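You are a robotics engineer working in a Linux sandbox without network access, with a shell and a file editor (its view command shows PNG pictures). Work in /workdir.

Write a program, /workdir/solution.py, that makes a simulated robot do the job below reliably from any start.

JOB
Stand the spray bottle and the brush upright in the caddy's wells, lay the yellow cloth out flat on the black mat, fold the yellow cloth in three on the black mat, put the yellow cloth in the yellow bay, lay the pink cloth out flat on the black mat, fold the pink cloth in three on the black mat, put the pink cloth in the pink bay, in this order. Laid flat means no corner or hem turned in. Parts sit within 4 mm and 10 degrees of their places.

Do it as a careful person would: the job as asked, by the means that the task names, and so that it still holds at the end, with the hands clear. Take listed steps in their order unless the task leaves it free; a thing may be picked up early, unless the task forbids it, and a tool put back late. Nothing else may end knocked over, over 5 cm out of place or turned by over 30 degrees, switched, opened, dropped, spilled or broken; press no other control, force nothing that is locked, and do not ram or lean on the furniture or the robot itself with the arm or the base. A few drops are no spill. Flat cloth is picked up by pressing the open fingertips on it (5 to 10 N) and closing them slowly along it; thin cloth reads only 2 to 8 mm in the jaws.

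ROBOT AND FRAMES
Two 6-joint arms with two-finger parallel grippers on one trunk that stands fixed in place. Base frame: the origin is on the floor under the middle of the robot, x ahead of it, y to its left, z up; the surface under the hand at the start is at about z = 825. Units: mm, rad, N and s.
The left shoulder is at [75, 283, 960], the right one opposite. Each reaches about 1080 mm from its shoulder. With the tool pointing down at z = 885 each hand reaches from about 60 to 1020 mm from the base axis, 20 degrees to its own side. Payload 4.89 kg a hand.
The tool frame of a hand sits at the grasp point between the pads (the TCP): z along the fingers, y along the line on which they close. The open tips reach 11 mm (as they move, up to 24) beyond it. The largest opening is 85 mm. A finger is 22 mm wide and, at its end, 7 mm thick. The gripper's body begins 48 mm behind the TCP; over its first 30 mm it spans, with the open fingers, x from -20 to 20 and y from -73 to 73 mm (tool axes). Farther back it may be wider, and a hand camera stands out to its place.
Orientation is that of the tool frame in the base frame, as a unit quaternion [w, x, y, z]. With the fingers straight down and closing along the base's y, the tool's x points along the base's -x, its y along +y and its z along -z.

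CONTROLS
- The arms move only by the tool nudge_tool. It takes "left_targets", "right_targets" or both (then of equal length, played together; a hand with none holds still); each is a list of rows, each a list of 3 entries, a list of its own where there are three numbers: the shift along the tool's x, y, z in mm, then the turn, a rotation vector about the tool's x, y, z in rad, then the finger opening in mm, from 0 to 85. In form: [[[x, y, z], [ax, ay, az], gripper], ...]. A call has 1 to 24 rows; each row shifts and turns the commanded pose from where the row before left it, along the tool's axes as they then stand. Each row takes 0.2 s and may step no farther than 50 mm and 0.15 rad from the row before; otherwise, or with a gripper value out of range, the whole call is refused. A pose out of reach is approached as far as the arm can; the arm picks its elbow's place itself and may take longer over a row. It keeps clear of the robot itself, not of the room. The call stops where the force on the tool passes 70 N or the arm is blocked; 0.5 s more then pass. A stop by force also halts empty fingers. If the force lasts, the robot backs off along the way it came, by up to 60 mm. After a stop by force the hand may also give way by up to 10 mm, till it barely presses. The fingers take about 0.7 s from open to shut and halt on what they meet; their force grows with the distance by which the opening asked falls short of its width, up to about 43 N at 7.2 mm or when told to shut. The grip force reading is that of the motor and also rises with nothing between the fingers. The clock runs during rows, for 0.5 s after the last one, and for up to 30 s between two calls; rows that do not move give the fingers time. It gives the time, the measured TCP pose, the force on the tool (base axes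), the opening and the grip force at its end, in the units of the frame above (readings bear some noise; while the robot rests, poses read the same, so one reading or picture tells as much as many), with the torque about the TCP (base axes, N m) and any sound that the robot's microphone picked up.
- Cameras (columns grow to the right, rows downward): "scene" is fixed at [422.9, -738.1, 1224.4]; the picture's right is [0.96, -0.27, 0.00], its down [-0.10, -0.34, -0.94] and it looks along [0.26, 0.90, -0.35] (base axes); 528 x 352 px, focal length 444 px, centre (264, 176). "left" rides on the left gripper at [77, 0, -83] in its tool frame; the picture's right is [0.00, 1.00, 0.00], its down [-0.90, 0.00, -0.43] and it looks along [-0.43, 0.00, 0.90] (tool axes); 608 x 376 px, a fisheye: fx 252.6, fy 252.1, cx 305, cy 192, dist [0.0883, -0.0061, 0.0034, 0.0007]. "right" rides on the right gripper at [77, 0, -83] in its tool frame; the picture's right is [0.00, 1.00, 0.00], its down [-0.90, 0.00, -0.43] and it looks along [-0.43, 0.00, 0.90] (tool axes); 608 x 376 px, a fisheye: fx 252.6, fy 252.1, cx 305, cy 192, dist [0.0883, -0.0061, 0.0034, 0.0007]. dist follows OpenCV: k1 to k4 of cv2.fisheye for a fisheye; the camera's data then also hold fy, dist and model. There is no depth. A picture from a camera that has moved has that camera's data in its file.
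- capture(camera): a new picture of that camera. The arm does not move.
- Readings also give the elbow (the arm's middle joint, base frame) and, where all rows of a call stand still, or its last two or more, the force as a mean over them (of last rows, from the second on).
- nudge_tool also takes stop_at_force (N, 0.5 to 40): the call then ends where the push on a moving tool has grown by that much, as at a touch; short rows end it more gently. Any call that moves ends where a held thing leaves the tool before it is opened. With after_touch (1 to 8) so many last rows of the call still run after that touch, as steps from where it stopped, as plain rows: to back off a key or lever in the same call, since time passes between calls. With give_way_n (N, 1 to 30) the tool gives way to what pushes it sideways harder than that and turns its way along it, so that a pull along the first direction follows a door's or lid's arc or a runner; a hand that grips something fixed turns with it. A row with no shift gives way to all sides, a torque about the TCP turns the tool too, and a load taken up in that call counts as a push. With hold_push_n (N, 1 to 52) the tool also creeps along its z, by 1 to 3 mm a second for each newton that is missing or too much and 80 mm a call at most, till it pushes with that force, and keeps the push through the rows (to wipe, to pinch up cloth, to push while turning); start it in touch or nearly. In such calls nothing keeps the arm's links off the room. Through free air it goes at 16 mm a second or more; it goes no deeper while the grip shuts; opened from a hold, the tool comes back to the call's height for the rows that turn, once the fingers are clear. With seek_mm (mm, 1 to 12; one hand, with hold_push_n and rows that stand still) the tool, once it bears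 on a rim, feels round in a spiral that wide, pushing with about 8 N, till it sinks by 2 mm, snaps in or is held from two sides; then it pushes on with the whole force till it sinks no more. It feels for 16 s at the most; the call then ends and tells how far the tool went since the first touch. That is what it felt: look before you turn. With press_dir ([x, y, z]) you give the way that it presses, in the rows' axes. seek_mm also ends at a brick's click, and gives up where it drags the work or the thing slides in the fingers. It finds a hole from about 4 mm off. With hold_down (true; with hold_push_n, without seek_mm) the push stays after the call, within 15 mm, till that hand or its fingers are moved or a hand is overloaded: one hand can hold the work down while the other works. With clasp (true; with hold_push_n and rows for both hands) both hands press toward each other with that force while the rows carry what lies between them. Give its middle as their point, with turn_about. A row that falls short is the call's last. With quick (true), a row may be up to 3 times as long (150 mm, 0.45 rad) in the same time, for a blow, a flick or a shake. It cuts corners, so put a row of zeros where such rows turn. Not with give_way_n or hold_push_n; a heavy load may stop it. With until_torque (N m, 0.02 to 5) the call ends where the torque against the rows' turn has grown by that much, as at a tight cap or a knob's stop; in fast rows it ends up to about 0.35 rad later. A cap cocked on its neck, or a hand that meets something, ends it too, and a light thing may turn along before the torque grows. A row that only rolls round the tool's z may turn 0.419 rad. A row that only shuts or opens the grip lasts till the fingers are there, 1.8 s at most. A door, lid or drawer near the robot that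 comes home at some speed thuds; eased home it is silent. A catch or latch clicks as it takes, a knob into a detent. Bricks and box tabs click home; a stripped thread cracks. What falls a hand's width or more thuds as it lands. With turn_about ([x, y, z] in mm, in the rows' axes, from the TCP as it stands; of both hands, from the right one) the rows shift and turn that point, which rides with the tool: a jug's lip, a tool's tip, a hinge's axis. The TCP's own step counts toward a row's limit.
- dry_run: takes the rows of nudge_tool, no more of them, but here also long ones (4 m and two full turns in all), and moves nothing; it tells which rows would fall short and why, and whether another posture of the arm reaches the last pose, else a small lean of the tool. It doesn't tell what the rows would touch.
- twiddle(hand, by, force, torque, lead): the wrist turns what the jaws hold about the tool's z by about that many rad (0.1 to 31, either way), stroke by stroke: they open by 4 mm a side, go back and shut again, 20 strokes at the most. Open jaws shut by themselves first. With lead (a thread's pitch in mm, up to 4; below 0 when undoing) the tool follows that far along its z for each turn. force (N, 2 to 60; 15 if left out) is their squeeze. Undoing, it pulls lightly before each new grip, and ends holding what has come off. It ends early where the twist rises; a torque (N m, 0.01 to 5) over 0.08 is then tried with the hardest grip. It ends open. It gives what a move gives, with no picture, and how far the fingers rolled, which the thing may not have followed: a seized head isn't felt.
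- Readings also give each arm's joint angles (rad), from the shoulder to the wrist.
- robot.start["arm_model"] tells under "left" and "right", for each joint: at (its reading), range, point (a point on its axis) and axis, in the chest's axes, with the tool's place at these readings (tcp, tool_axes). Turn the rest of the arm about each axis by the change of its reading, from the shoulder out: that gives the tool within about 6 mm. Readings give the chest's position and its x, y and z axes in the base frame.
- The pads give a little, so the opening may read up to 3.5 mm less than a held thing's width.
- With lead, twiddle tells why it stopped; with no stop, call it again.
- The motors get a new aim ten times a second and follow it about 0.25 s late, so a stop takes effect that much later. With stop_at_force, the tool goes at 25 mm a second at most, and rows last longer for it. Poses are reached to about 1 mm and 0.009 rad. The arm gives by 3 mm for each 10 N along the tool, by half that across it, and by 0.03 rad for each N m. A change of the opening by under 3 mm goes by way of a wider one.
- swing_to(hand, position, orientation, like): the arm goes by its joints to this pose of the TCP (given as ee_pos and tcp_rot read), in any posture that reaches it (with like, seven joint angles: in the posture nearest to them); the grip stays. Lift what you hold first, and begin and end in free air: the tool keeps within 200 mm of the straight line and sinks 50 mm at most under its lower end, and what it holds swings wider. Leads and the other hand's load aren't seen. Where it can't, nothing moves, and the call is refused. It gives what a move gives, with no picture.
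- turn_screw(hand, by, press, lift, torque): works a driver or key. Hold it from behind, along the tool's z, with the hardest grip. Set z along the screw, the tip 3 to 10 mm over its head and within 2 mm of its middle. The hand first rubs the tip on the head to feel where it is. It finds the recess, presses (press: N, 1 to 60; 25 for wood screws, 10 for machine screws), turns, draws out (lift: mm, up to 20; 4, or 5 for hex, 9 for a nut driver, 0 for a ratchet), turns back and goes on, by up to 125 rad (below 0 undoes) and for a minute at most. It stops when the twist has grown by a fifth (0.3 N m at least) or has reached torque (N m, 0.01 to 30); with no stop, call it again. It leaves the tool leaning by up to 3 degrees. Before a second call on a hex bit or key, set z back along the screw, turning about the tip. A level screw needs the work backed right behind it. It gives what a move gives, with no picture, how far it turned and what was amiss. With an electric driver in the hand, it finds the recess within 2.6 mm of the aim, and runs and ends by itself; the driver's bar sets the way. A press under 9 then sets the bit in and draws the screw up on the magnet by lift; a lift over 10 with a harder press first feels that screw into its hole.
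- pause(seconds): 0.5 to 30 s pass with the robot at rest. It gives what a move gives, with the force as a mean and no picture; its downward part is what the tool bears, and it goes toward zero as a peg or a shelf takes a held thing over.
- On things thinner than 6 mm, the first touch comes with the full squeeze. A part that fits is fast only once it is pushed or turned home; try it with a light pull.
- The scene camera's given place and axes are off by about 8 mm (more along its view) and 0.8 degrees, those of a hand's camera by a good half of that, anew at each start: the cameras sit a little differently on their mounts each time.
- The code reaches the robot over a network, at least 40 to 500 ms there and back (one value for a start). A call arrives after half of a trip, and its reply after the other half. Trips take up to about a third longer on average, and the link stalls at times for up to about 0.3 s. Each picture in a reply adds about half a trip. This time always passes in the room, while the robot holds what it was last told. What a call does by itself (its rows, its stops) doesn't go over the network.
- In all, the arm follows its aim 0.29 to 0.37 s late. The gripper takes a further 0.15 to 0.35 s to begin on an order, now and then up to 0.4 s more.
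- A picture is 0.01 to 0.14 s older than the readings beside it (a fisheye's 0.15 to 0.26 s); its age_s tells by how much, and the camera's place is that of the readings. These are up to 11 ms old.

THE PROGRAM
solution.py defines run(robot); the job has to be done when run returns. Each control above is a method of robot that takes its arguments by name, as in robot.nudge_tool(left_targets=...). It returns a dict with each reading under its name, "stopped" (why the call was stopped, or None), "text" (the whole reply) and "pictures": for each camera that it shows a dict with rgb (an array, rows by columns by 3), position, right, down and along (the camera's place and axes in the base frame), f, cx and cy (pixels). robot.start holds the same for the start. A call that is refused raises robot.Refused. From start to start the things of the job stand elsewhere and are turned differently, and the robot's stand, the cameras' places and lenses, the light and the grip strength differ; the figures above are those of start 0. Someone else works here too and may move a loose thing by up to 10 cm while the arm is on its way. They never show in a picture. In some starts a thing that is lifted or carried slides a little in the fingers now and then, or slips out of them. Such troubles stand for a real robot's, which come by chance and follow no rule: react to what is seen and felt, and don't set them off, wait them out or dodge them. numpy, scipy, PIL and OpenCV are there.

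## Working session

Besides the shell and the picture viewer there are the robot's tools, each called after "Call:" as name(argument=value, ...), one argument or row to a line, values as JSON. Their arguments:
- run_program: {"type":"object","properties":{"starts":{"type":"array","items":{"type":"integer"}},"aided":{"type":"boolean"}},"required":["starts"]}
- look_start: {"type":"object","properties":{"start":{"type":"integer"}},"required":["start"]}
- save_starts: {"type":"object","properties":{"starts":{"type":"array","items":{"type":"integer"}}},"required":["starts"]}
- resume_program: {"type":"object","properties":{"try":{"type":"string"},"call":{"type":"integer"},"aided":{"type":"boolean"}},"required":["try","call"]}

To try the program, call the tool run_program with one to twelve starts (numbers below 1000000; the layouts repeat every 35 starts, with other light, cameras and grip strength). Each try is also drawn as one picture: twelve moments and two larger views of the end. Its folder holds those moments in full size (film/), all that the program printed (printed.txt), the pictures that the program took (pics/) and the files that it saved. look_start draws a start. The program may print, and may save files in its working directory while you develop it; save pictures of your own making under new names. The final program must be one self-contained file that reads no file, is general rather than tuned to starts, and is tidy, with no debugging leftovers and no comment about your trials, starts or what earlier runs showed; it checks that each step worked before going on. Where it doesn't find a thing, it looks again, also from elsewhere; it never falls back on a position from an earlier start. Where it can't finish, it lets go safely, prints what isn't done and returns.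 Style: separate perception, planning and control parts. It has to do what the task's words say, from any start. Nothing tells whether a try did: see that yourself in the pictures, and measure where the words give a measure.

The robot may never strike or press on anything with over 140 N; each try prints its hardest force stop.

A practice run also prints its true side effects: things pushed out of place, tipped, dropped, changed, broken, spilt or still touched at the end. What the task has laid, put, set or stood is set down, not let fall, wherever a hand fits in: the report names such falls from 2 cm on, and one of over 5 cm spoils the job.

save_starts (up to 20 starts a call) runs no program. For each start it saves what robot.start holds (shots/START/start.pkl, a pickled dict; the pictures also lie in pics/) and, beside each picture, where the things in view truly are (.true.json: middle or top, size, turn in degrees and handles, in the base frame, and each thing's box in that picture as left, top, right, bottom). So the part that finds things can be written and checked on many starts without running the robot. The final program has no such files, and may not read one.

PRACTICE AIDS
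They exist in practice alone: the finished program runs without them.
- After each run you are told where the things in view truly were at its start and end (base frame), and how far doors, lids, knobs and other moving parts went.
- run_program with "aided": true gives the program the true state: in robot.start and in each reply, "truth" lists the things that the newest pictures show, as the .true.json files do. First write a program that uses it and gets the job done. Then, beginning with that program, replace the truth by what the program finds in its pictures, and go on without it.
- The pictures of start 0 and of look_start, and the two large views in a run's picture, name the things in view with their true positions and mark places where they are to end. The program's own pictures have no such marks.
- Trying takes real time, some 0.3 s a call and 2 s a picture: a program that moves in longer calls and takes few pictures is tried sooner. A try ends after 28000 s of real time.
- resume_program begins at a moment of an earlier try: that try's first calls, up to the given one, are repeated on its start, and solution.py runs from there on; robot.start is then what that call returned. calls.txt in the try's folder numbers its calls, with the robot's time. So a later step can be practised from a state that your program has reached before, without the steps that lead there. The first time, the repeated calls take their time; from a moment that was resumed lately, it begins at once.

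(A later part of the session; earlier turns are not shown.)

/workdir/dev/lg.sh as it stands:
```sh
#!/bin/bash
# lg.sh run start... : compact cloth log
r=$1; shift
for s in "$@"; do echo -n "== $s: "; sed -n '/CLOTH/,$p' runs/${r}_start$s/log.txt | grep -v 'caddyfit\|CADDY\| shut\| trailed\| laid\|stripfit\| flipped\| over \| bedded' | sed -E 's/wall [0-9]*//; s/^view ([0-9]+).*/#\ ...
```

```bash
cd /workdir && cat src/30_arms.py; cat dev/sheet.py
```

```text
# ----------------------------------------------------------------------------
# Planning: what the arms can reach
# ----------------------------------------------------------------------------

SHOULDER = {LEFT: np.array([60.0, 420.0, 960.0]), RIGHT: np.array([60.0, -420.0, 960.0])}
SIDE = {LEFT: 1.0, RIGHT: -1.0}
ARM_LENGTH, WRIST_OFFSET, WRIST_LINK, HAND_LENGTH = 788.0, 127.0, 100.0, 266.0
ROLL_RANGE = deg(160)


def arm_heading(hand, p):
    """Heading of the arm's plane with the hand at p: the middle of the wrist's roll."""
    out = (p - SHOULDER[hand])[:2]
    return heading(out) + SIDE[hand] * np.arcsin(min(WRIST_OFFSET / norm(out), 1))


def outward(hand, p):
    return unit((p - SHOULDER[hand])[:2])


def wrist(hand, p, lean):
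    """Where the wrist's two outer joints meet, and the forearm's end."""
    along = tool_axes(Pose(p, 0.0, OPEN, lean))[:, 2]
    last = p - HAND_LENGTH * along
    across = np.cross(UP, np.r_[direction(arm_heading(hand, last)), 0.0])
    middle = last - WRIST_LINK * unit(np.cross(along, across))
    return middle, middle + SIDE[hand] * WRIST_OFFSET * across


def reaches(hand, p, lean=UPRIGHT):
    return norm(wrist(hand, p, lean)[1] - SHOULDER[hand]) <= ARM_LENGTH


def lean_to_reach(hand, p, toward=None, start=UPRIGHT):
    """The least further lean, outward or along a given way, that brings p within reach."""
    toward = outward(hand, p) if toward is None else toward
    for angle in deg(np.arange(0, 52, 2.0)):
        if reaches(hand, p, start + angle * toward):
            break
    return start + angle * toward


def within_reach(hand, pose):
    """The pose, leaning outward if the arm needs that to get there."""
    return pose if reaches(hand, pose.p, pose.lean) else pose._replace(lean=lean_to_reach(hand, pose.p))


def in_roll_range(hand, p, yaw):
    return abs(yaw - arm_heading(hand, p)) <= ROLL_RANGE


def tip_rise(opening):
    """How far open fingertips stay short of shut ones."""
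    return np.interp(opening, [0, 20, 40, 60, 85], [0.0, -0.2, 1.2, 5.0, 13.0])


def hand_balls(hand, pose):
    """Balls that enclose a hand with its camera and wrist: centres and radii."""
    half = pose.grip / 2
    finger = [(s * x, y, z, r) for s in (-1, 1) for x, y, z, r in ((6.5, half + 3.5, 19, 4.5), (5, half + 5, 7, 7))]
    finger += [(0, half + 10, -15, 16), (0, half / 2 + 30, -40, 20), (0, half / 4 + 42, -68, 21)]
    balls = np.array([(x, s * y, z, r) for s in (-1, 1) for x, y, z, r in finger]
                     + [(0, 0, -100, 42), (0, 0, -150, 44), (0, 0, -200, 44), (0, 0, -250, 48),
                        (84, 0, -92, 30), (60, 0, -125, 28), (-52, 0, -150, 26)], float)
    middle, forearm = wrist(hand, pose.p, pose.lean)
    links = [middle, (middle + forearm) / 2, forearm]
    return np.r_[tcp(pose) + balls[:, :3] @ tool_axes(pose).T, links], np.r_[balls[:, 3], 55, 55, 58]


def gap_between(left, right):
    (a, ra), (b, rb) = hand_balls(LEFT, left), hand_balls(RIGHT, right)
    return (norm(a[:, None] - b) - ra[:, None] - rb).min()


class Obstacles:
    """The table, and what stands on it as posts: by name, rows of x, y, top and radius."""

    def __init__(self):
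        self.caddy, self.posts = None, {}

    def note_caddy(self, caddy):
        rim = rectangle_rim(BAY_SIZE + 6, 4.0, 0.0)[0]
        walls = [np.r_[caddy.world(p + bay, WALL_HEIGHT), 3.0] for bay in BAYS.values() for p in rim]
        wells = [np.r_[caddy.world(thing.well, WELL_HEIGHT), thing.bore / 2 + 4] for thing in THINGS]
        self.caddy, self.posts["caddy"] = caddy, np.array(walls + wells)

    def note(self, thing, sighting):
        self.posts[thing.name] = np.array([np.r_[centre[:2], centre[2] + radius, radius] for centre, radius in
                                           zip(*thing_balls(thing, sighting.foot, sighting.axis))])

    def room(self, hand, pose, without=None):
        """How far a hand stays off them; its fingertips may touch the table."""
        centres, radii = hand_balls(hand, pose)
        return min((centres[:, 2] - TABLE_Z - radii)[radii > 16].min(), self.room_for(centres, radii, without))

    def room_for(self, centres, radii, without=None):
        return min(room_among(posts, centres, radii) for name, posts in self.posts.items() if name != without)


def room_among(posts, centres, radii):
    aside = norm(centres[:, None, :2] - posts[:, :2]) - posts[:, 3]
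    above = centres[:, 2:] - posts[:, 2]
    apart = np.hypot(np.maximum(aside, 0), np.maximum(above, 0)) + np.minimum(np.maximum(aside, above), 0)
    return (apart - radii[:, None]).min(initial=np.inf)


def thing_balls(thing, foot, axis):
    radius = max(part[2] for part in thing.parts)
    along = np.linspace(radius, thing.length - radius, 5)
    return foot + along[:, None] * axis, np.full(5, radius)
import sys, cv2, numpy as np
size, cols = int(sys.argv[1]), int(sys.argv[2]); ims = []
for a in sys.argv[3:]:
    run, ks = a.split(':')
    for k in ks.split(','):
        for j in (range(int(k.split('-')[0]), int(k.split('-')[1]) + 1) if '-' in k else [k]):
            name = 'bay%02d.jpg' % int(j[1:]) if str(j)[0] == 'b' else 'top_%02d.jpg' % int(j)
            im = cv2.imread('/workdir/runs/%s_start%s/%s' % (run[:3], run[3:], name))
            if im is None: continue
            n = im.shape[0]; c = int(n * 0.16) * (name[0] == 't'); im = cv2.resize(im[c:n - c, c:n - c], (size, size), interpolation=cv2.INTER_AREA)
            cv2.putText(im, '%s:%s' % (run[3:], j), (3, 14), 0, 0.5, (255, 255, 0), 1); ims.append(im)
while len(ims) % cols: ims.append(np.zeros_like(ims[0]))
cv2.imwrite('/tmp/a.png', np.vstack([np.hstack(ims[i:i + cols]) for i in range(0, len(ims), cols)]))
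```

```bash
cd /workdir && python3 dev/sheet.py 270 6 0221185:17-34
```

```text
(no output)
```

View /tmp/a.png

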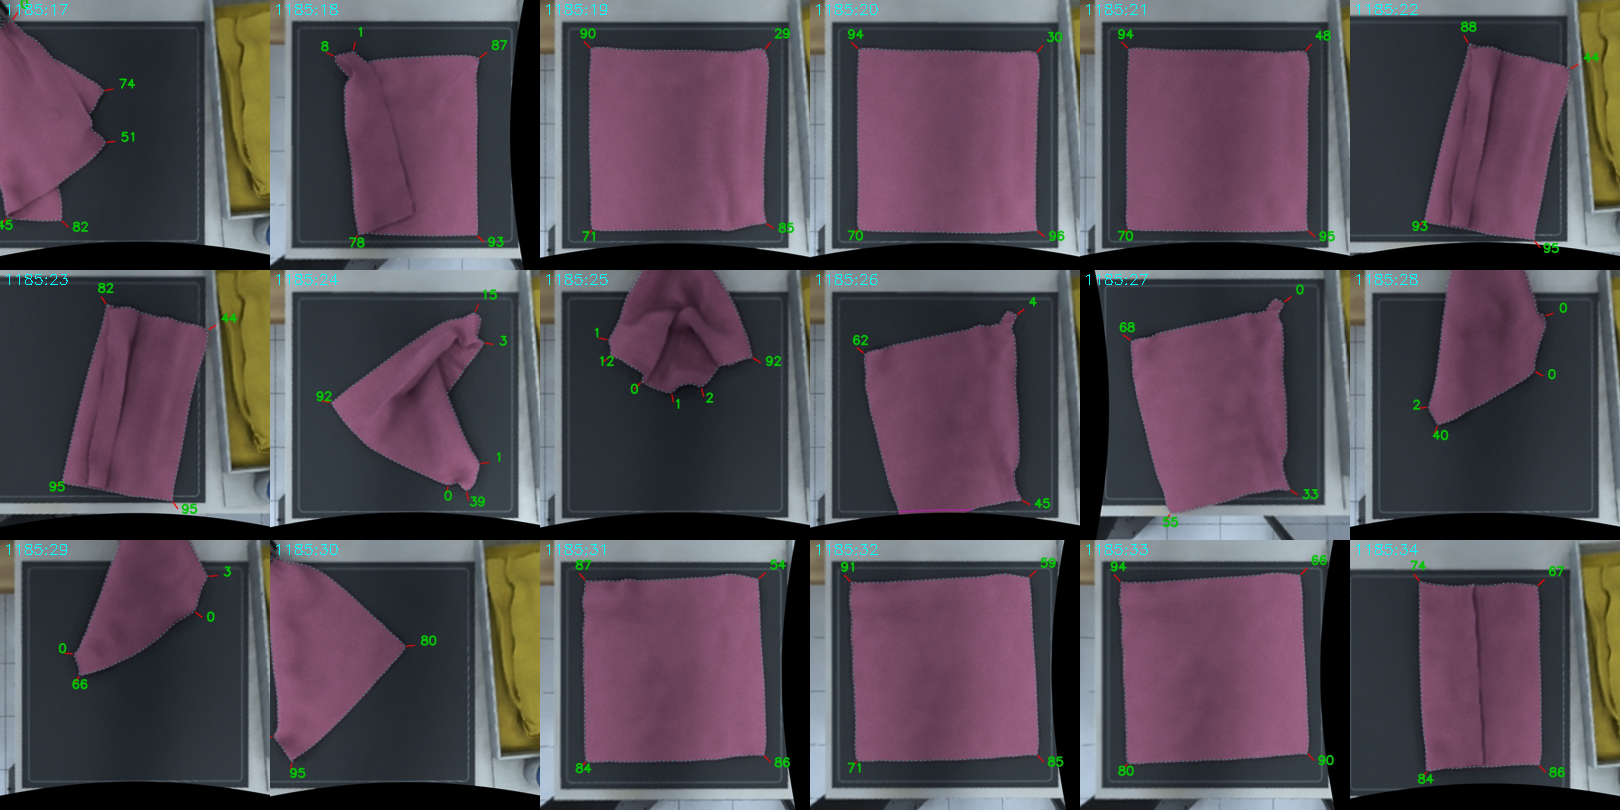

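```bash
cd /workdir && sed -n '/FLAT None t 482/,/FLAT None t 703/p' runs/022_start1185/log.txt | sed -E 's/array|np.float64//g; s/wall.*//' | cut -c1-190; awk '$1>478 && $1<545' runs/022_start1185/follow.txt | cut -c1-140; ls runs/022_start1185/pics | grep png | tr '\n' ' '
```

```text
FLAT None t 482.3 
 shut t 493.7 l w2.4 r w7.4 
 pinched t 494.7 l w1.9 r w2.5 
 flipped t 498.1 l w1.9 r w2.5 
view 22 area 36121 hid 0 [(21, 114, 88), (-39, -126, 93), (108, -151, 95), (157, 80, 44)]
FOLDED [ 60.1 -20.1] [149. 247.] -12.5 7.0 False TRUE [ 46.8 -16.9   3. ] top 21 -40,-125,2 110,-150,1 158,82,1 20,115,3
view 23 area 36226 hid 0 [(22, 114, 82), (-38, -126, 95), (109, -151, 95), (158, 80, 44)]
HEM [(([35., 88.]), (0.81)), (([  88., -132.]), (0.95))] [1. 0.] PP
 shut t 519.8 l w3.1 r w2.7 
 pinched t 520.8 l w2.8 r w2.1 
 taut 209 t 524.9 l w2.8 r w2.1 
 laid t 528.9 l w2.8 r w2.1 
view 24 area 26846 hid 0 [(-99, 2, 92), (83, -116, 39), (94, 124, 15)]
ONE [-71.  -6.] 0.92 0.0
 shut t 551.7 l w2.9 
 pinched t 552.7 l w2.9 
 trailed t 561.0 l w2.9 
view 25 area 27422 hid 0 [(-86, 67, 12), (104, 65, 92), (1, 260, 18)]
SECOND [77. 75.] 0.89 d 191 [1. 0.] PP 0.0
 shut t 571.5 r w2.9 
 pinched t 572.5 r w2.9 
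 taut 209 t 578.6 l w2.9 r w2.9 
 laid t 582.6 l w2.9 r w2.9 
view 26 area 45498 hid 102 [(-108, 69, 62), (103, -128, 45)]
view 27 area 46965 hid 0 [(-108, 68, 68), (-55, -164, 55), (105, -132, 33)]
ONE [-89.  47.] 0.68 0.0
 shut t 607.7 l w2.3 
 pinched t 608.7 l w2.3 
 trailed t 616.6 l w2.3 
view 28 area 28800 hid 0 [(-63, -26, 40)]
 trailed t 630.1 l w2.3 
view 29 area 26374 hid 46 [(-74, 0, 66)]
DIAG [-56.  23.] 0.65 d 228 [-1. -0.] QQ 0.0
 shut t 641.0 r w3.3 
 pinched t 642.0 r w3.3 
 taut 251 t 646.8 l w2.3 r w3.3 
 laid t 650.0 l w2.3 r w3.3 
view 30 area 30949 hid 0 [(-133, 153, 21), (-93, -117, 95), (59, 38, 80)]
SECOND [31. 31.] 0.8 d 192 [0. 1.] PP 0.0
 shut t 664.2 r w2.3 
 pinched t 665.3 r w2.3 
 taut 192 t 669.5 l w2.3 r w2.3 
 laid t 673.5 l w2.3 r w2.3 
view 31 area 60079 hid 0 [(-121, 127, 87), (-120, -117, 84), (120, -108, 86), (112, 129, 54)]
BOX [-2.  7.] [245. 248.] 2.0 [3, 6, 6, 6] [84, 86, 54, 87] 6.3 cr 0 A 0.993 TRUE [0.  9.8 2. ] top 9 -118,-116,1 122,-107,2 114,132,1 -119,128,3
SLIDE [('l', ([-109.,  117.]), ([-8., -2.])), ('r', ([109., -98.]), ([ 4., -3.]))]
view 32 area 60734 hid 0 [(-127, 125, 91), (-118, -116, 71), (124, -108, 85), (113, 131, 59)]
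BOX [-1.  8.] [248. 247.] 2.5 [4, 4, 6, 3] [71, 85, 59, 91] 3.9 cr 0 A 1.004 TRUE [0.  8.4 1. ] top 8 -118,-116,1 125,-108,2 115,132,1 -126,125,3
SLIDE [('l', ([103., 120.]), ([2., 4.])), ('r', ([-107., -104.]), ([-0., -4.]))]
view 33 area 61065 hid 0 [(-127, 125, 94), (-117, -119, 80), (125, -106, 90), (115, 135, 66)]
BOX [-1.  8.] [248. 248.] 2.9 [2, 5, 3, 3] [80, 90, 66, 94] 3.0 cr 0 A 1.009 TRUE [0.  9.8 1. ] top 7 -118,-120,1 125,-107,2 116,137,1 -126,125,4
FLAT None t 703.5 
478.1 left err [ 0.7 -0.3 -2.7] askew 0.003 laststep 3 F [ 1.7 -0.9  2.9] {'hold_push_n': 3.0} False
478.1 right err [-0.6  0.8 -1.6] askew 0.005 laststep 3 F [-0.4  0.7  3.7] {'hold_push_n': 3.0} False
479.1 left err [-0.9 -0.1 -0.6] askew 0.002 laststep 15 F [-0.2 -0.7  0.4] {} False
479.1 right err [-0.2 -1.  -0.4] askew 0.006 laststep 15 F [-1.5  0.7  0.3] {} False
482.3 right err [-0.   0.3 -1. ] askew 0.004 laststep 0 F [-0.9  0.5  0.4] {} False
482.3 left err [-1.1  1.  -1.5] askew 0.002 laststep 0 F [-0.3 -0.8 -0.2] {} False
488.2 left err [ 0.4 -1.   0.4] askew 0.002 laststep 34 F [ 0.7 -0.3  0. ] {} False
488.2 right err [ 1.5 -0.9  1.7] askew 0.007 laststep 34 F [-0.5  0.5  1. ] {} False
489.2 left err [ 0.9 -1.   0. ] askew 0.003 laststep 34 F [-0.3  0.1  0. ] {} False
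489.2 right err [-0.4 -0.6  0. ] askew 0.008 laststep 34 F [-0.7 -1.3  0.6] {} False
490.2 left err [ 0.3 -2.  -0.1] askew 0.003 laststep 18 F [-0.5 -0.6  1.7] {} False
490.2 right err [-1.1 -0.4 -0.5] askew 0.007 laststep 18 F [-0.8 -0.4 -0.1] {} False
493.7 left err [-0.1  0.  -2.5] askew 0.007 laststep 0 F [-1.3  1.7  7.3] {'hold_push_n': 8.0} False
493.7 right err [-1.4  0.8 -2.3] askew 0.006 laststep 0 F [-0.4  3.2  7. ] {'hold_push_n': 8.0} False
494.7 left err [ 0.7  0.3 -0.8] askew 0.004 laststep 7 F [ 0.  -0.6 -0.6] {} False
494.7 right err [ 0.3 -1.1 -1.2] askew 0.007 laststep 7 F [ 0.3  0.2 -0.6] {} False
498.1 left err [ 0.2  0.6 -0.3] askew 0.004 laststep 14 F [-1.3 -0.9  0.9] {} False
498.1 right err [ 0.6 -0.4  0.7] askew 0.007 laststep 15 F [1.3 1.2 1.3] {} False
499.8 left err [ 0.5  0.7 -1. ] askew 0.004 laststep 0 F [ 0.9 -0.6 -0.4] {} False
499.8 right err [-0.  -0.8  0.6] askew 0.007 laststep 0 F [ 0.3  0.1 -0.6] {} False
500.9 left err [-0.4  0.8 -0.2] askew 0.002 laststep 22 F [0.2 0.  0. ] {} False
500.9 right err [ 0.6 -0.1  0. ] askew 0.007 laststep 22 F [-0.1 -0.1  0.6] {} False
502.3 left err [-0.1  0.5 -0.6] askew 0.002 laststep -1 F [-0.1  0.2 -0.1] {} False
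502.3 right err [ 0.7 -0.8  1. ] askew 0.006 laststep -1 F [-0.4 -0.1  1. ] {} False
503.3 left err [-0.   0.5 -1.2] askew 0.002 laststep 17 F [ 0.4 -0.7  0.6] {} False
503.3 right err [-0.4 -0.  -1.4] askew 0.006 laststep 18 F [-0.3 -0.2  0.1] {} False
506.5 left err [ 0.4  0.3 -3.1] askew 0.008 laststep 0 F [-1.   0.5  2.8] {'hold_push_n': 3.0} False
506.5 right err [-0.8  0.5 -2.5] askew 0.005 laststep 0 F [-0.2  0.7  1.7] {'hold_push_n': 3.0} False
507.6 left err [0.  0.1 0. ] askew 0.006 laststep 22 F [ 0.7 -0.2 -0.9] {} False
507.6 right err [ 1.3 -0.3 -0.6] askew 0.006 laststep 22 F [-0.1  0.  -0.2] {} False
510.5 right err [ 0.2  1.  -1.3] askew 0.006 laststep 0 F [-0.6  0.6  0.3] {} False
510.5 left err [-0.8  1.1 -0.8] askew 0.005 laststep 0 F [0.7 0.2 0.3] {} False
511.8 right err [ 0.4 -0.5  0.5] askew 0.005 laststep -1 F [ 1.   0.7 -0.4] {} False
511.8 left err [ 0.2 -0.3 -0.1] askew 0.005 laststep -1 F [0.8 0.2 0.5] {} False
515.3 left err [ 0.9 -2.3  0.9] askew 0.006 laststep 34 F [-1.3  0.6  0. ] {} False
515.3 right err [ 0.7 -2.   1.4] askew 0.006 laststep 34 F [-0.2 -0.6  0.4] {} False
516.4 left err [ 0.4  1.2 -0.1] askew 0.006 laststep 18 F [-1.   0.   0.6] {} False
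516.4 right err [-0.2  1.1 -1.1] askew 0.005 laststep 19 F [-0.9  0.2 -0.3] {} False
519.8 left err [ 1.9  0.9 -0.6] askew 0.009 laststep 0 F [1.3 2.2 7.7] {'hold_push_n': 8.0} False
519.8 right err [ 0.6 -1.2 -1.4] askew 0.007 laststep 0 F [ 1.  -0.8  9. ] {'hold_push_n': 8.0} False
520.8 left err [-1.9  0.1 -2.7] askew 0.004 laststep 6 F [ 0.3 -0.1  0.7] {} False
520.8 right err [-1.1 -0.3 -1.2] askew 0.005 laststep 8 F [ 0.8 -0.2 -0.5] {} False
523.8 left err [-0.3  0.6 -0.7] askew 0.005 laststep 24 F [ 0.   0.9 -0.3] {} False
523.8 right err [ 0.2  0.9 -1. ] askew 0.011 laststep 28 F [0.8 0.3 0.2] {} False
524.9 left err [-0.3  1.  -0.3] askew 0.004 laststep 3 F [-0.2 -0.6  0.8] {'stop_at_force': 1.2} False
524.9 right err [-0.2  1.3 -0.5] askew 0.010 laststep 3 F [-0.2 -0.5  0.6] {'stop_at_force': 1.2} False
528.9 left err [-0.4  0.3  0.4] askew 0.004 laststep 27 F [-0.2  0.1 -0.1] {} False
528.9 right err [0.3 1.3 0.6] askew 0.009 laststep 27 F [0.1 0.1 0.1] {} False
530.1 left err [ 0.3 -0.4  1. ] askew 0.005 laststep 6 F [-0.5  0.2  0.9] {} False
530.1 right err [-0.   1.   0.4] askew 0.010 laststep 6 F [ 0.5 -0.5  1.3] {} False
532.0 left err [-0.3 -0.  -0.3] askew 0.004 laststep 4 F [-1.4  0.7  4.3] {'hold_push_n': 3.0} False
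532.0 right err [-0.3  1.5 -0.1] askew 0.009 laststep 4 F [-1.6  1.3  2.9] {'hold_push_n': 3.0} False
535.5 left err [ 0.4  0.5 -0.1] askew 0.006 laststep 0 F [-1.2  0.8  3.3] {'hold_push_n': 3.0} False
535.5 right err [0.3 0.2 0.6] askew 0.010 laststep 0 F [0.5 1.  2.7] {'hold_push_n': 3.0} False
536.5 left err [ 0.1 -0.3 -0.9] askew 0.009 laststep 22 F [ 0.2  0.1 -1.2] {} False
536.5 right err [ 0.2 -0.6 -0.3] askew 0.012 laststep 22 F [-0.4  0.4  0.3] {} False
539.7 right err [ 0.1  0.5 -1.1] askew 0.010 laststep 0 F [-0.2 -0.5  0.4] {} False
539.7 left err [-1.  -0.5 -1.3] askew 0.002 laststep 0 F [-0.4 -0.2 -0.9] {} False
542.7 right err [ 0.1 -0.3 -0.3] askew 0.009 laststep 0 F [ 0.2  0.2 -0.5] {} False
000_left.png 000_right.png 000_scene.png 002_left.png 005_left.png 007_right.png 010_right.png 013_right.png 015_right.png 017_left.png 020_left.png 024_left.png 028_left.png 043_right.png 046_right.png 048_right.png 050_right.png 053_left.png 055_left.png 059_left.png 063_left.png 078_right.png 080_right.png 082_right.png 085_left.png 097_right.png 103_right.png 110_right.png 125_right.png 141_right.png 148_right.png 162_right.png 177_right.png 179_right.png 186_left.png 187_right.png 195_right.png 201_right.png 208_right.png 210_right.png 212_left.png 214_left.png 225_right.png 240_right.png 261_right.png 276_right.png 282_right.png 288_right.png 303_right.png 305_right.png 319_right.png 330_right.png 345_right.png 347_right.png 358_right.png 363_right.png 377_right.png 392_right.png 398_right.png 404_right.png 418_right.png 432_right.png 434_right.png 440_left.png 441_right.png 448_right.png 455_right.png 457_right.png 459_right.png 461_right.png 463_right.png 465_right.png 467_right.png 
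```

```bash
cd /workdir && python3 - <<'E'
import cv2,numpy as np
ims=[]
for k in (305,319,330,345,347,358,363,377,392):
    im=cv2.imread(f'runs/022_start1185/pics/{k}_right.png'); cv2.putText(im,str(k),(5,20),0,0.7,(0,255,255),2); ims.append(cv2.resize(im,None,fx=0.85,fy=0.85))
cv2.imwrite('/tmp/a.png',np.vstack([np.hstack(ims[i:i+3]) for i in (0,3,6)]))
E
```

```text
(no output)
```

View /tmp/a.png

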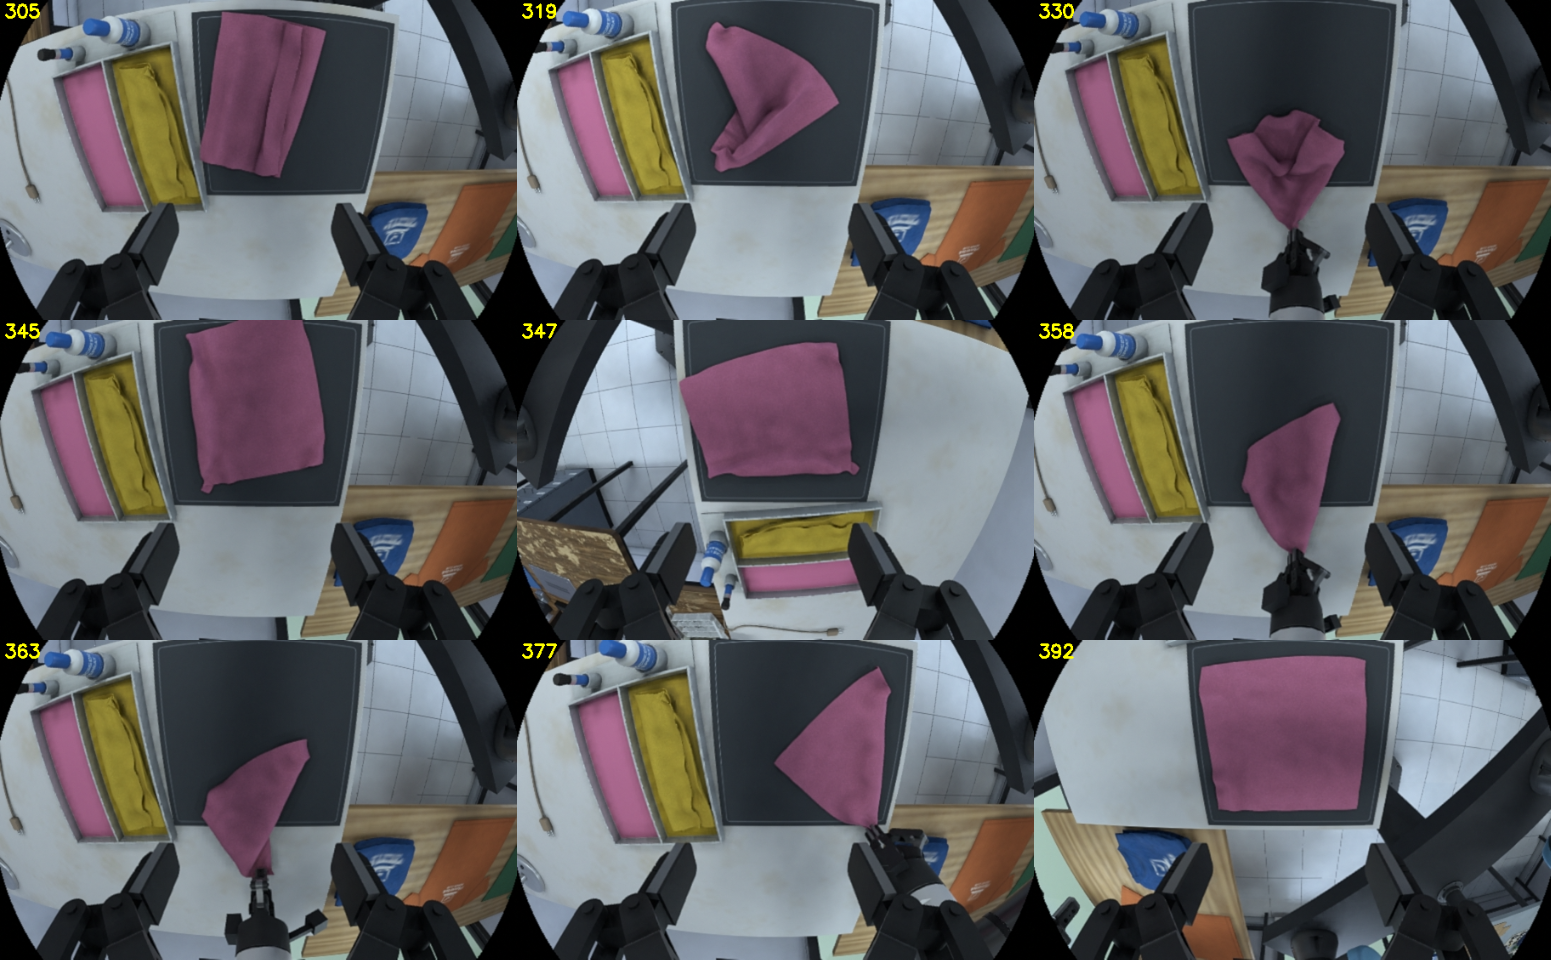

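```bash
cd /workdir && python3 - <<'E'
import cv2,numpy as np
ims=[]
for k in ('210_right','212_left','214_left','225_right','240_right','261_right'):
    im=cv2.imread(f'runs/022_start1185/pics/{k}.png'); cv2.putText(im,str(k),(5,20),0,0.7,(0,255,255),2); ims.append(cv2.resize(im,None,fx=0.85,fy=0.85))
cv2.imwrite('/tmp/a.png',np.vstack([np.hstack(ims[i:i+3]) for i in (0,3)]))
E
awk '$1>341 && $1<372' runs/022_start1185/follow.txt | cut -c1-140
```

```text
341.7 right err [ 0.9 -0.3  0.1] askew 0.008 laststep 0 F [1.2 0.  0.7] {} False
341.7 left err [ 0.3 -0.4 -0.5] askew 0.006 laststep 0 F [ 0.   1.1 -0.4] {} False
345.3 left err [ 1.1 -0.7 -1.1] askew 0.002 laststep 0 F [-0.4  0.9 -0.1] {} False
345.3 right err [-0.4 -2.9  0.8] askew 0.006 laststep 0 F [-0.3 -0.1  0.6] {} False
347.6 left err [-0.7  1.2  0.1] askew 0.003 laststep 0 F [0.4 0.2 0.4] {} False
347.6 right err [0.9 0.5 0. ] askew 0.006 laststep 0 F [1.1 0.2 0.2] {} False
348.9 right err [0.9 0.8 0. ] askew 0.006 laststep -1 F [ 0.3  0.4 -0.6] {} False
351.4 left err [-0.5  0.2  0.1] askew 0.009 laststep 33 F [-0.7  0.6 -0.4] {} False
352.4 left err [-0.3  0.3  0.6] askew 0.006 laststep 18 F [-0.8 -0.2  0.5] {} False
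355.9 left err [ 1.2  0.9 -4.7] askew 0.005 laststep 0 F [1.3 1.4 8.1] {'hold_push_n': 8.0, 'press_dir': [0.03489949670250096, -6.5696298806
356.9 left err [-1.6 -0.2 -1.4] askew 0.005 laststep 9 F [-0.9  0.4 -0.4] {} False
357.7 right err [0.6 0.8 0. ] askew 0.006 laststep -1 F [-1.1  0.1 -0.5] {} False
361.7 left err [-1.   1.2 -0.5] askew 0.004 laststep 42 F [-0.1 -0.4 -0.8] {} False
365.9 left err [ 1.  -1.8  0. ] askew 0.003 laststep 20 F [-0.2  0.5  0.5] {} False
369.2 right err [-0.4  1.6 -0.3] askew 0.005 laststep 0 F [-1.   0.2  0.5] {} False
370.5 left err [ 0.1 -0.2 -0.1] askew 0.000 laststep -1 F [ 0.1 -1.2  0.2] {} False
```

View /tmp/a.png

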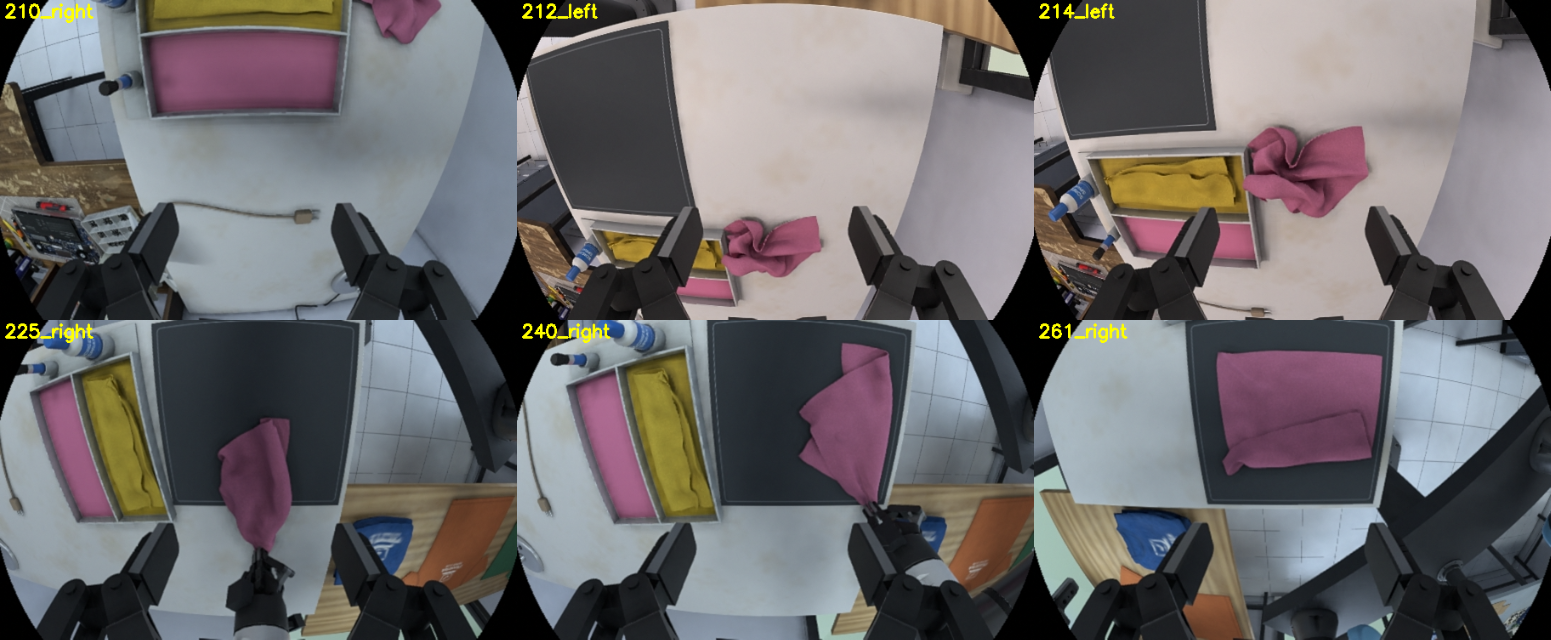

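```bash
cd /workdir && for s in 1183 1189; do W=120 dev/lg.sh 022 $s | tr ';' '\n' | sed -E 's/TRUE.*//' | grep -v "^ strip\|^ inwell" | tr '\n' ';'; echo; echo; done
```

```text
== 1183: CLOTH yellow;#5;ONE 0.62 0.0;p 2.3 ;#6;DIAG 0.77 d 237 [-1 -0] QQ 0.0;p 1.6 ;T252;#7;SECOND 0.93 d 179 [1 0] PP 0.0;p 0.0 ;RETRY right 0.97 1;p 2.4 ;T188;#9;B[1 4 19 9][97 93 76 86] m14.8 c523 .935 ;SL;#10;B[3 2 6 3][95 96 85 85] m4.0 c0 1.000 ;SL;#11;B[1 3 4 3][95 97 84 91] m3.1 c0 1.009 ;FLAT None t 266.2 ;p 2.3 2.6 ;#12;FOLDED [41.1 3.7] [167 251] -5.2 4.6 False ;p 1.6 2.7 ;#13;FOLDED [5.5 6.6] [89 255] -4.8 5.6 True ;STRIP;p 3.3 3.3 ; hoisted 3.3 3.3 ;HANG [-10 -6] ;INBAY [1 1] 0.0 True ;DONE yellow t 356.5 ;CLOTH pink;#14;#15;ONE 0.9 14.0;p 3.0 ;#16;DIAG 0.81 d 249 [-1 -0] QQ 0.0;p 2.4 ;T246;#17;SECOND 0.97 d 204 [0 1] PP 0.0;p 1.5 ;T200;#18;#19;B[2 4 -7 7][94 76 32 42] m11.0 c254 .899 ;SL;#20;B[5 -5 -3 0][92 85 89 42] m10.8 c0 .889 ;SL;#21;B[2 -2 1 21][84 86 95 51] m20.2 c0 .890 ;SL;#22;B[5 -7 3 8][98 74 93 49] m16.4 c0 .891 ;SL;#23;B[3 -4 2 21][96 85 95 26] m19.7 c0 .909 ;SL;#24;B[0 1 0 23][93 90 95 60] m23.1 c0 .949 ;SL;#25;HEM 0.96 [98 -87] 0.87] [1 0] PP;p 1.8 1.8 ;T210;#26;B[3 26 0 8][96 76 57 50] m24.4 c0 .940 ;SL;#27;B[9 4 3 -1][94 80 73 23] m9.5 c97 .878 ;UNROLL -1 1 True;#28;B[9 2 4 -6][93 93 64 77] m8.3 c0 .888 ;SL;#29;B[1 11 0 0][98 67 79 80] m11.2 c0 .969 ;SL;#30;B[2 18 2 -1][95 79 78 85] m21.2 c0 .961 ;SL;#31;B[4 12 2 -3][97 42 75 80] m11.3 c0 .963 ;SL;#32;HEM 0.75 [122 88] 0.76] [0 1] PP;p 0.0 1.9 ;RETRY left 0.87 1;p 1.6 ;T209;#34;B[3 9 -4 2][94 34 13 70] m15.9 c0 .944 ;UNROLL 1 1 False;#35;B[3 9 -5 2][94 36 9 77] m16.7 c56 .944 ;UNROLL 1 1 False;#36;B[3 8 -5 1][96 37 5 73] m16.8 c52 .943 ;HEM 0.72 [-101 -104] 0.96] [-0 -1] PP;p 1.9 2.1 ;T197;#37;B[8 -5 8 2][60 72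 69 62] m14.0 c556 .933 ;SL;#38;B[0 1 3 4][52 93 90 62] m3.6 c0 1.006 ;FLAT None t 730.0 ;p 2.9 2.8 ;#39;FOLDED [43 -0.7] [162 250] -4.6 6.9 False ;p 2.2 2.8 ;#40;FOLDED [-18.4 8.4] [79 251] 13.1 12.1 True ;STRIP;p 2.3 2.8 ;#41;AGAIN [-10.4 14.1] [81 253] 14.0 16.5 False ;#42;ONE 0.91 0.0;p 1.9 ;#43;DIAG 0.49 d 276 [-1 -0] QQ 0.0;p 1.6 ;T253;#44;#45;DIAG 0.49 d 272 [-1 -0] QQ 0.0;p 2.3 ;T248;#46;SECOND 0.36 d 180 [1 0] PP 0.0;p 0.0 ;RETRY right 0.26 1;p 1.6 ;T188;#48;#49;ONE 0.59 0.0;p 1.6 ;#50;DIAG 0.82 d 267 [-1 -0] QQ 0.0;p 2.4 ;T249;#51;SECOND 0.09 d 210 [1 0] PP 0.0;p 2.0 ;T211;#52;#53;ONE 0.37 0.0;p 1.8 ;#54;ONE 0.78 0.0;p 2.2 ;#55;DIAG 0.62 d 253 [-1 -0] QQ 0.0;p 2.9 ;T252;#56;SECOND 0.02 d 174 [0 1] PP 0.0;p 1.3 ;T178;#57;B[16 1 19 0][0 92 49 91] m17.1 c176 .962 ;UNROLL -1 -1 True;#58;B[-3 9 0 9][31 95 44 81] m9.3 c0 .917 ;SL;#59;B[0 7 3 11][24 94 45 69] m8.9 c0 .940 ;UNROLL -1 -1 False;#60;B[3 6 3 10][54 93 37 70] m8.4 c0 .932 ;SL;#61;B[4 7 4 7][56 92 36 84] m5.6 c0 .948 ;SL;#62;B[5 1 7 2][53 97 39 90] m7.5 c0 .982 ;SL;#63;ONE 0.91 0.0;p 3.1 ;#64;DIAG 0.59 d 270 [-1 -0] QQ 0.0;p 2.6 ;T248;#65;#66;DIAG 0.45 d 253 [-1 -0] QQ 0.0;p 2.5 ;T249;#67;SECOND -0.01 d 157 [0 1] PP 14.0;p 2.5 ;T158; !! GAP 2 t 1334.9; !! GAP 0 t 1339.2; !! GAP 2 t 1340.8; !! GAP 2 t 1342.8; !! GAP 8 t 1346.4;FAILED it has taken too long;CLOTH pink;FAILED it has taken too long;PASS t 1363.3 ;END t 1364.4 ;;

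== 1189: CLOTH yellow;#5;ONE 0.62 0.0;p 2.6 ;#6;DIAG 0.75 d 233 [-1 -0] QQ 0.0;p 3.0 ;T249;#7;SECOND 0.93 d 183 [0 1] PP 0.0;p 2.5 ;T196;#8;HEM 0.76 [81 -89] 0.96] [-0 -1] PP;p 2.0 2.7 ;T186;#9;ONE 0.92 0.0;p 2.5 ;#10;#11;#12;#13;ONE 0.43 0.0;p 2.4 ;#14;ONE 0.9 0.0;p 3.2 ;#15;#16;DIAG 0.41 d 199 [-1 -0] QQ 0.0;p 2.8 ;T220;#17;SECOND 0.04 d 116 [0 1] PP 28.0;p 1.9 ;T117;#18;ONE 0.7 0.0;p 2.1 ;#19;DIAG 0.63 d 213 [-1 -0] QQ 0.0;p 2.0 ;T208;#20;#21;DIAG 0.54 d 218 [-1 -0] QQ 0.0;p 3.0 ;T249;#22;SECOND 0.05 d 216 [0 1] PP 0.0;p 1.9 ;T211;#23;HEM 0.93 [121 -62] 0.91] [-0 -1] PP;p 2.5 1.9 ;T206;#24;B[8 -1 6 2][95 72 69 95] m9.2 c0 .972 ;SL;#25;B[3 0 2 4][98 82 66 96] m3.3 c0 .999 ;FLAT None t 969.0 ;p 2.4 2.7 ;#26;FOLDED [23.4 5.6] [170 248] 1.0 4.4 False ;p 2.9 2.3 ;#27;FOLDED [-16.7 3.8] [82 250] 0.6 6.2 True ;STRIP;p 9.1 8.8 ; hoisted 9.1 8.8 ;HANG [66 64] ;INBAY [12 -1.3] 1.0 False ;NUDGE;INBAY [9 -0.5] 0.0 False ;NUDGE;INBAY [8.5 -1 ] 0.0 False ;NUDGE;INBAY [8 -0.6] -1.0 False ;FETCH [200 -35];p 2.2 ;#28;HEM 0.63 [100 22] 0.74] [-0 -1] PP;p 2.8 3.9 ;T206;#29;ONE 0.6 0.0;p 0.0 ;RETRY left 0.92 1;p 2.0 ;#31;DIAG 0.86 d 242 [-1 -0] QQ 0.0;p 2.3 ;T251;#32;SECOND 0.04 d 190 [1 0] PP 0.0;p 3.6 ;T201;#33;#34;ONE 0.95 0.0;p 0.5 ; !! GAP 8 t 1268.0;RETRY left 0.84 1;p 0.0 ;#36;ONE 0.87 0.0;p 0.5 ;RETRY left 0.71 1;p 0.0 ;FAILED it has taken too long;CLOTH yellow;FAILED it has taken too long;PASS t 1313.9 ;END t 1314.9 ;;
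```

```bash
cd /workdir && python3 dev/sheet.py 230 7 0221183:19-32,34-42,44,48,52,53,57
```

```text
(no output)
```

View /tmp/a.png

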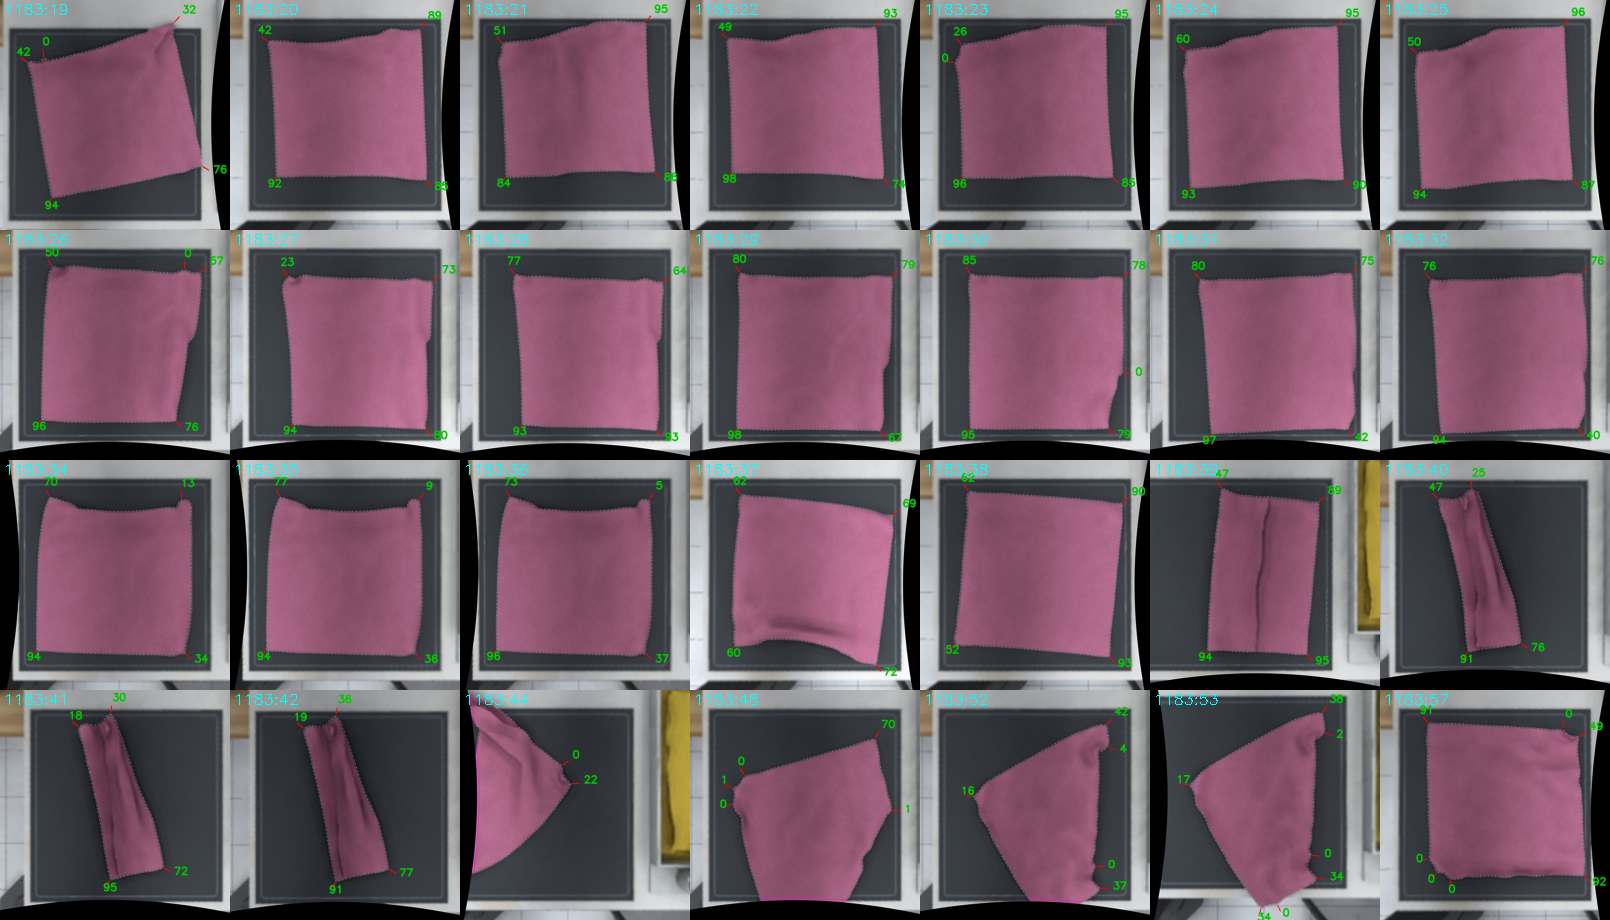

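```bash
cd /workdir && for d in runs/01[89]_* runs/02*_*; do if grep -qE "AGAIN|HANG \[ *[3-9][0-9]\.|HANG \[.* [3-9][0-9]\.\]|HANG \[ *1[0-9][0-9]" $d/log.txt; then echo -n "${d#runs/}: "; grep -E -A2 "^STRIP|^AGAIN|^HANG|^FORCED" $d/log.txt | grep -E "STRIP|AGAIN|HANG|FORCED|pinched" | sed -E 's/wall.*//; s/TRUE.*//; s/ t [0-9.]+//; s/ +/ /g' | tr '\n' ';'; grep -E "^INBAY" $d/log.txt | sed -E 's/.*TRUE (\[[^]]*\]).*/\1/' | head -5| tr '\n' ' '; echo; fi; done | cut -c1-700
```

```text
018_start1093: STRIP 48.0 3.2; pinched l w4.9 r w7.2 ;STRIP 40.0 3.2; pinched l w4.6 r w2.7 ;AGAIN [53.9 6.7] [ 94. 247.] 8.2 17.9 False ;STRIP 40.0 3.2; pinched l w4.4 r w6.3 ;STRIP 48.0 2.0; pinched l w4.1 r w3.8 ;STRIP 40.0 2.0; pinched l w3.9 r w4.0 ;[ 5.9 10.6 13. ] [5.4 1.4 7. ] [3.7 0.7 6. ] 
018_start1095: STRIP 48.0 3.2; pinched l w2.5 r w2.6 ;STRIP 40.0 3.2; pinched l w2.5 r w2.8 ;AGAIN [ 9.2 10.2] [197. 247.] 4.8 23.9 False ;STRIP 40.0 3.2; pinched l w2.5 r w2.9 ;AGAIN [12.9 11. ] [189. 247.] 6.1 11.0 False ;STRIP 40.0 3.2; pinched l w11.4 r w4.7 ;STRIP 48.0 2.0; pinched l w9.2 r w3.7 ;STRIP 40.0 2.0; pinched l w2.5 r w3.4 ;AGAIN [ 66. -11.5] [ 95. 254.] -13.5 35.9 False ;STRIP 40.0 2.0; pinched l w4.3 r w3.7 ;[-47.9 -17.6  12. ] [13.  -3.9 11. ] 
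019_start1131: STRIP; pinched l w2.7 r w3.0 ;STRIP; pinched l w2.3 r w2.0 ;AGAIN [-4.1 -2.3] [ 88. 252.] 2.9 7.7 True ;STRIP; pinched l w3.6 r w2.1 ;AGAIN [5.7 4. ] [ 82. 254.] 2.2 9.8 True ;STRIP; pinched l w4.1 r w1.9 ;AGAIN [8.6 4.8] [ 86. 249.] 5.8 8.2 True ;[-250.   -32.9    4. ] [ 0.7 -3.8  7. ] [-0.2 -4.4  5. ] [-373.3  -54.     3. ] 
020_start1156: STRIP; pinched l w3.4 r w4.7 ;FORCED scoop;AGAIN [12.4 10.7] [ 86. 251.] -6.0 5.0 True ;STRIP; pinched l w2.3 r w3.6 ;AGAIN [23. 3.5] [ 85. 251.] -9.4 6.5 True ;STRIP; pinched l w3.5 r w3.7 ;HANG [-14. 8.] ;FORCED lose left;STRIP; pinched l w2.8 r w3.7 ;HANG [ 6. 32.] ;[5.4 0.6 8. ] [-5.2 -8.9  7. ] [-1.7 -5.   6. ] [-0.7 -4.4  6. ] [-0.1 -3.1  6. ] 
020_start1158: STRIP; pinched l w2.4 r w3.4 ;FORCED scoop;AGAIN [-25.2 9.9] [ 87. 250.] 8.2 5.5 True ;STRIP; pinched l w3.5 r w3.2 ;HANG [ 0. 68.] ;FORCED bay;STRIP; pinched l w1.6 r w2.8 ;AGAIN [-6.8 -4.5] [ 92. 251.] 0.9 9.6 True ;STRIP;AGAIN [-11.7 2.9] [ 93. 251.] 10.4 6.7 True ;STRIP; pinched l w2.1 r w3.8 ;HANG [ 70. -16.] ;[7.6 7.1 8. ] [ 1.  -3.5  6. ] [-4.5  1.6  5. ] [-0.8 -0.1  4. ] [-1.1 -0.   4. ] 
020_start1161: FORCED fold-1;STRIP; pinched l w3.4 r w2.9 ;FORCED scoop;AGAIN [-0.6 23.6] [ 86. 254.] 8.4 6.5 True ;STRIP; pinched l w2.5 r w2.9 ;HANG [-4. 20.] ;[ 8.7 -2.5  7. ] [-1.8 -2.5  5. ] [-0.5 -2.1  5. ] [ 2.4 -2.   5. ] 
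020_start1163: STRIP; pinched l w7.2 r w2.7 ;HANG [-4. -2.] ;FORCED bay;STRIP; pinched l w7.7 r w2.3 ;AGAIN [-0.2 -5.6] [ 81. 258.] 0.1 7.7 True ;STRIP; pinched l w7.3 r w3.4 ;HANG [-2. 4.] ;[-1.5  0.1  6. ] [-0.4 -0.4  6. ] [-4.7  4.7  4. ] [-2.5  0.4  4. ] [-2.7  0.4  4. ] 
021_start1172: STRIP; pinched l w5.4 r w5.0 ;HANG [-10. 16.] ;STRIP; pinched l w3.4 r w3.3 ;HANG [54. 8.] ;[-6.2 -4.1  9. ] [-10.2  -1.7   8. ] [-8.4 -1.5  7. ] [ 14.1 -13.2   8. ] 
021_start1173: STRIP; pinched l w3.3 r w3.3 ;HANG [-4. 6.] ;STRIP; pinched l w2.4 r w2.8 ;HANG [64. 8.] ;[-1.8 -0.3  5. ] [-3.6  0.2  5. ] [10.2 -7.5  9. ] [ 5.4 -4.3  8. ] 
021_start1176: STRIP; pinched l w3.4 r w2.3 ;AGAIN [12.7 5.4] [ 81. 251.] -0.5 7.7 True ;STRIP; pinched l w2.8 r w3.0 ;HANG [ 0. 10.] ;STRIP; pinched l w3.0 r w2.8 ;HANG [ 6. 20.] ;[-0.3 -2.9  6. ] [-0.  -1.8  5. ] [-0.2 -3.1  6. ] [ 0.2 -2.   5. ] [-0.3 -3.3  6. ] 
022_start1183: STRIP; pinched l w3.3 r w3.3 ;HANG [-10. -6.] ;STRIP; pinched l w2.3 r w2.8 ;AGAIN [-10.4 14.1] [ 81. 253.] 14.0 16.5 False ;[-1.2 -1.   6. ] 
022_start1189: STRIP; pinched l w9.1 r w8.8 ;HANG [66. 64.] ;[-28.7  -1.1  11. ] [-30.6  -0.1  11. ] [-30.7  -0.2  11. ] [-31.9  -0.2  11. ] 
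```

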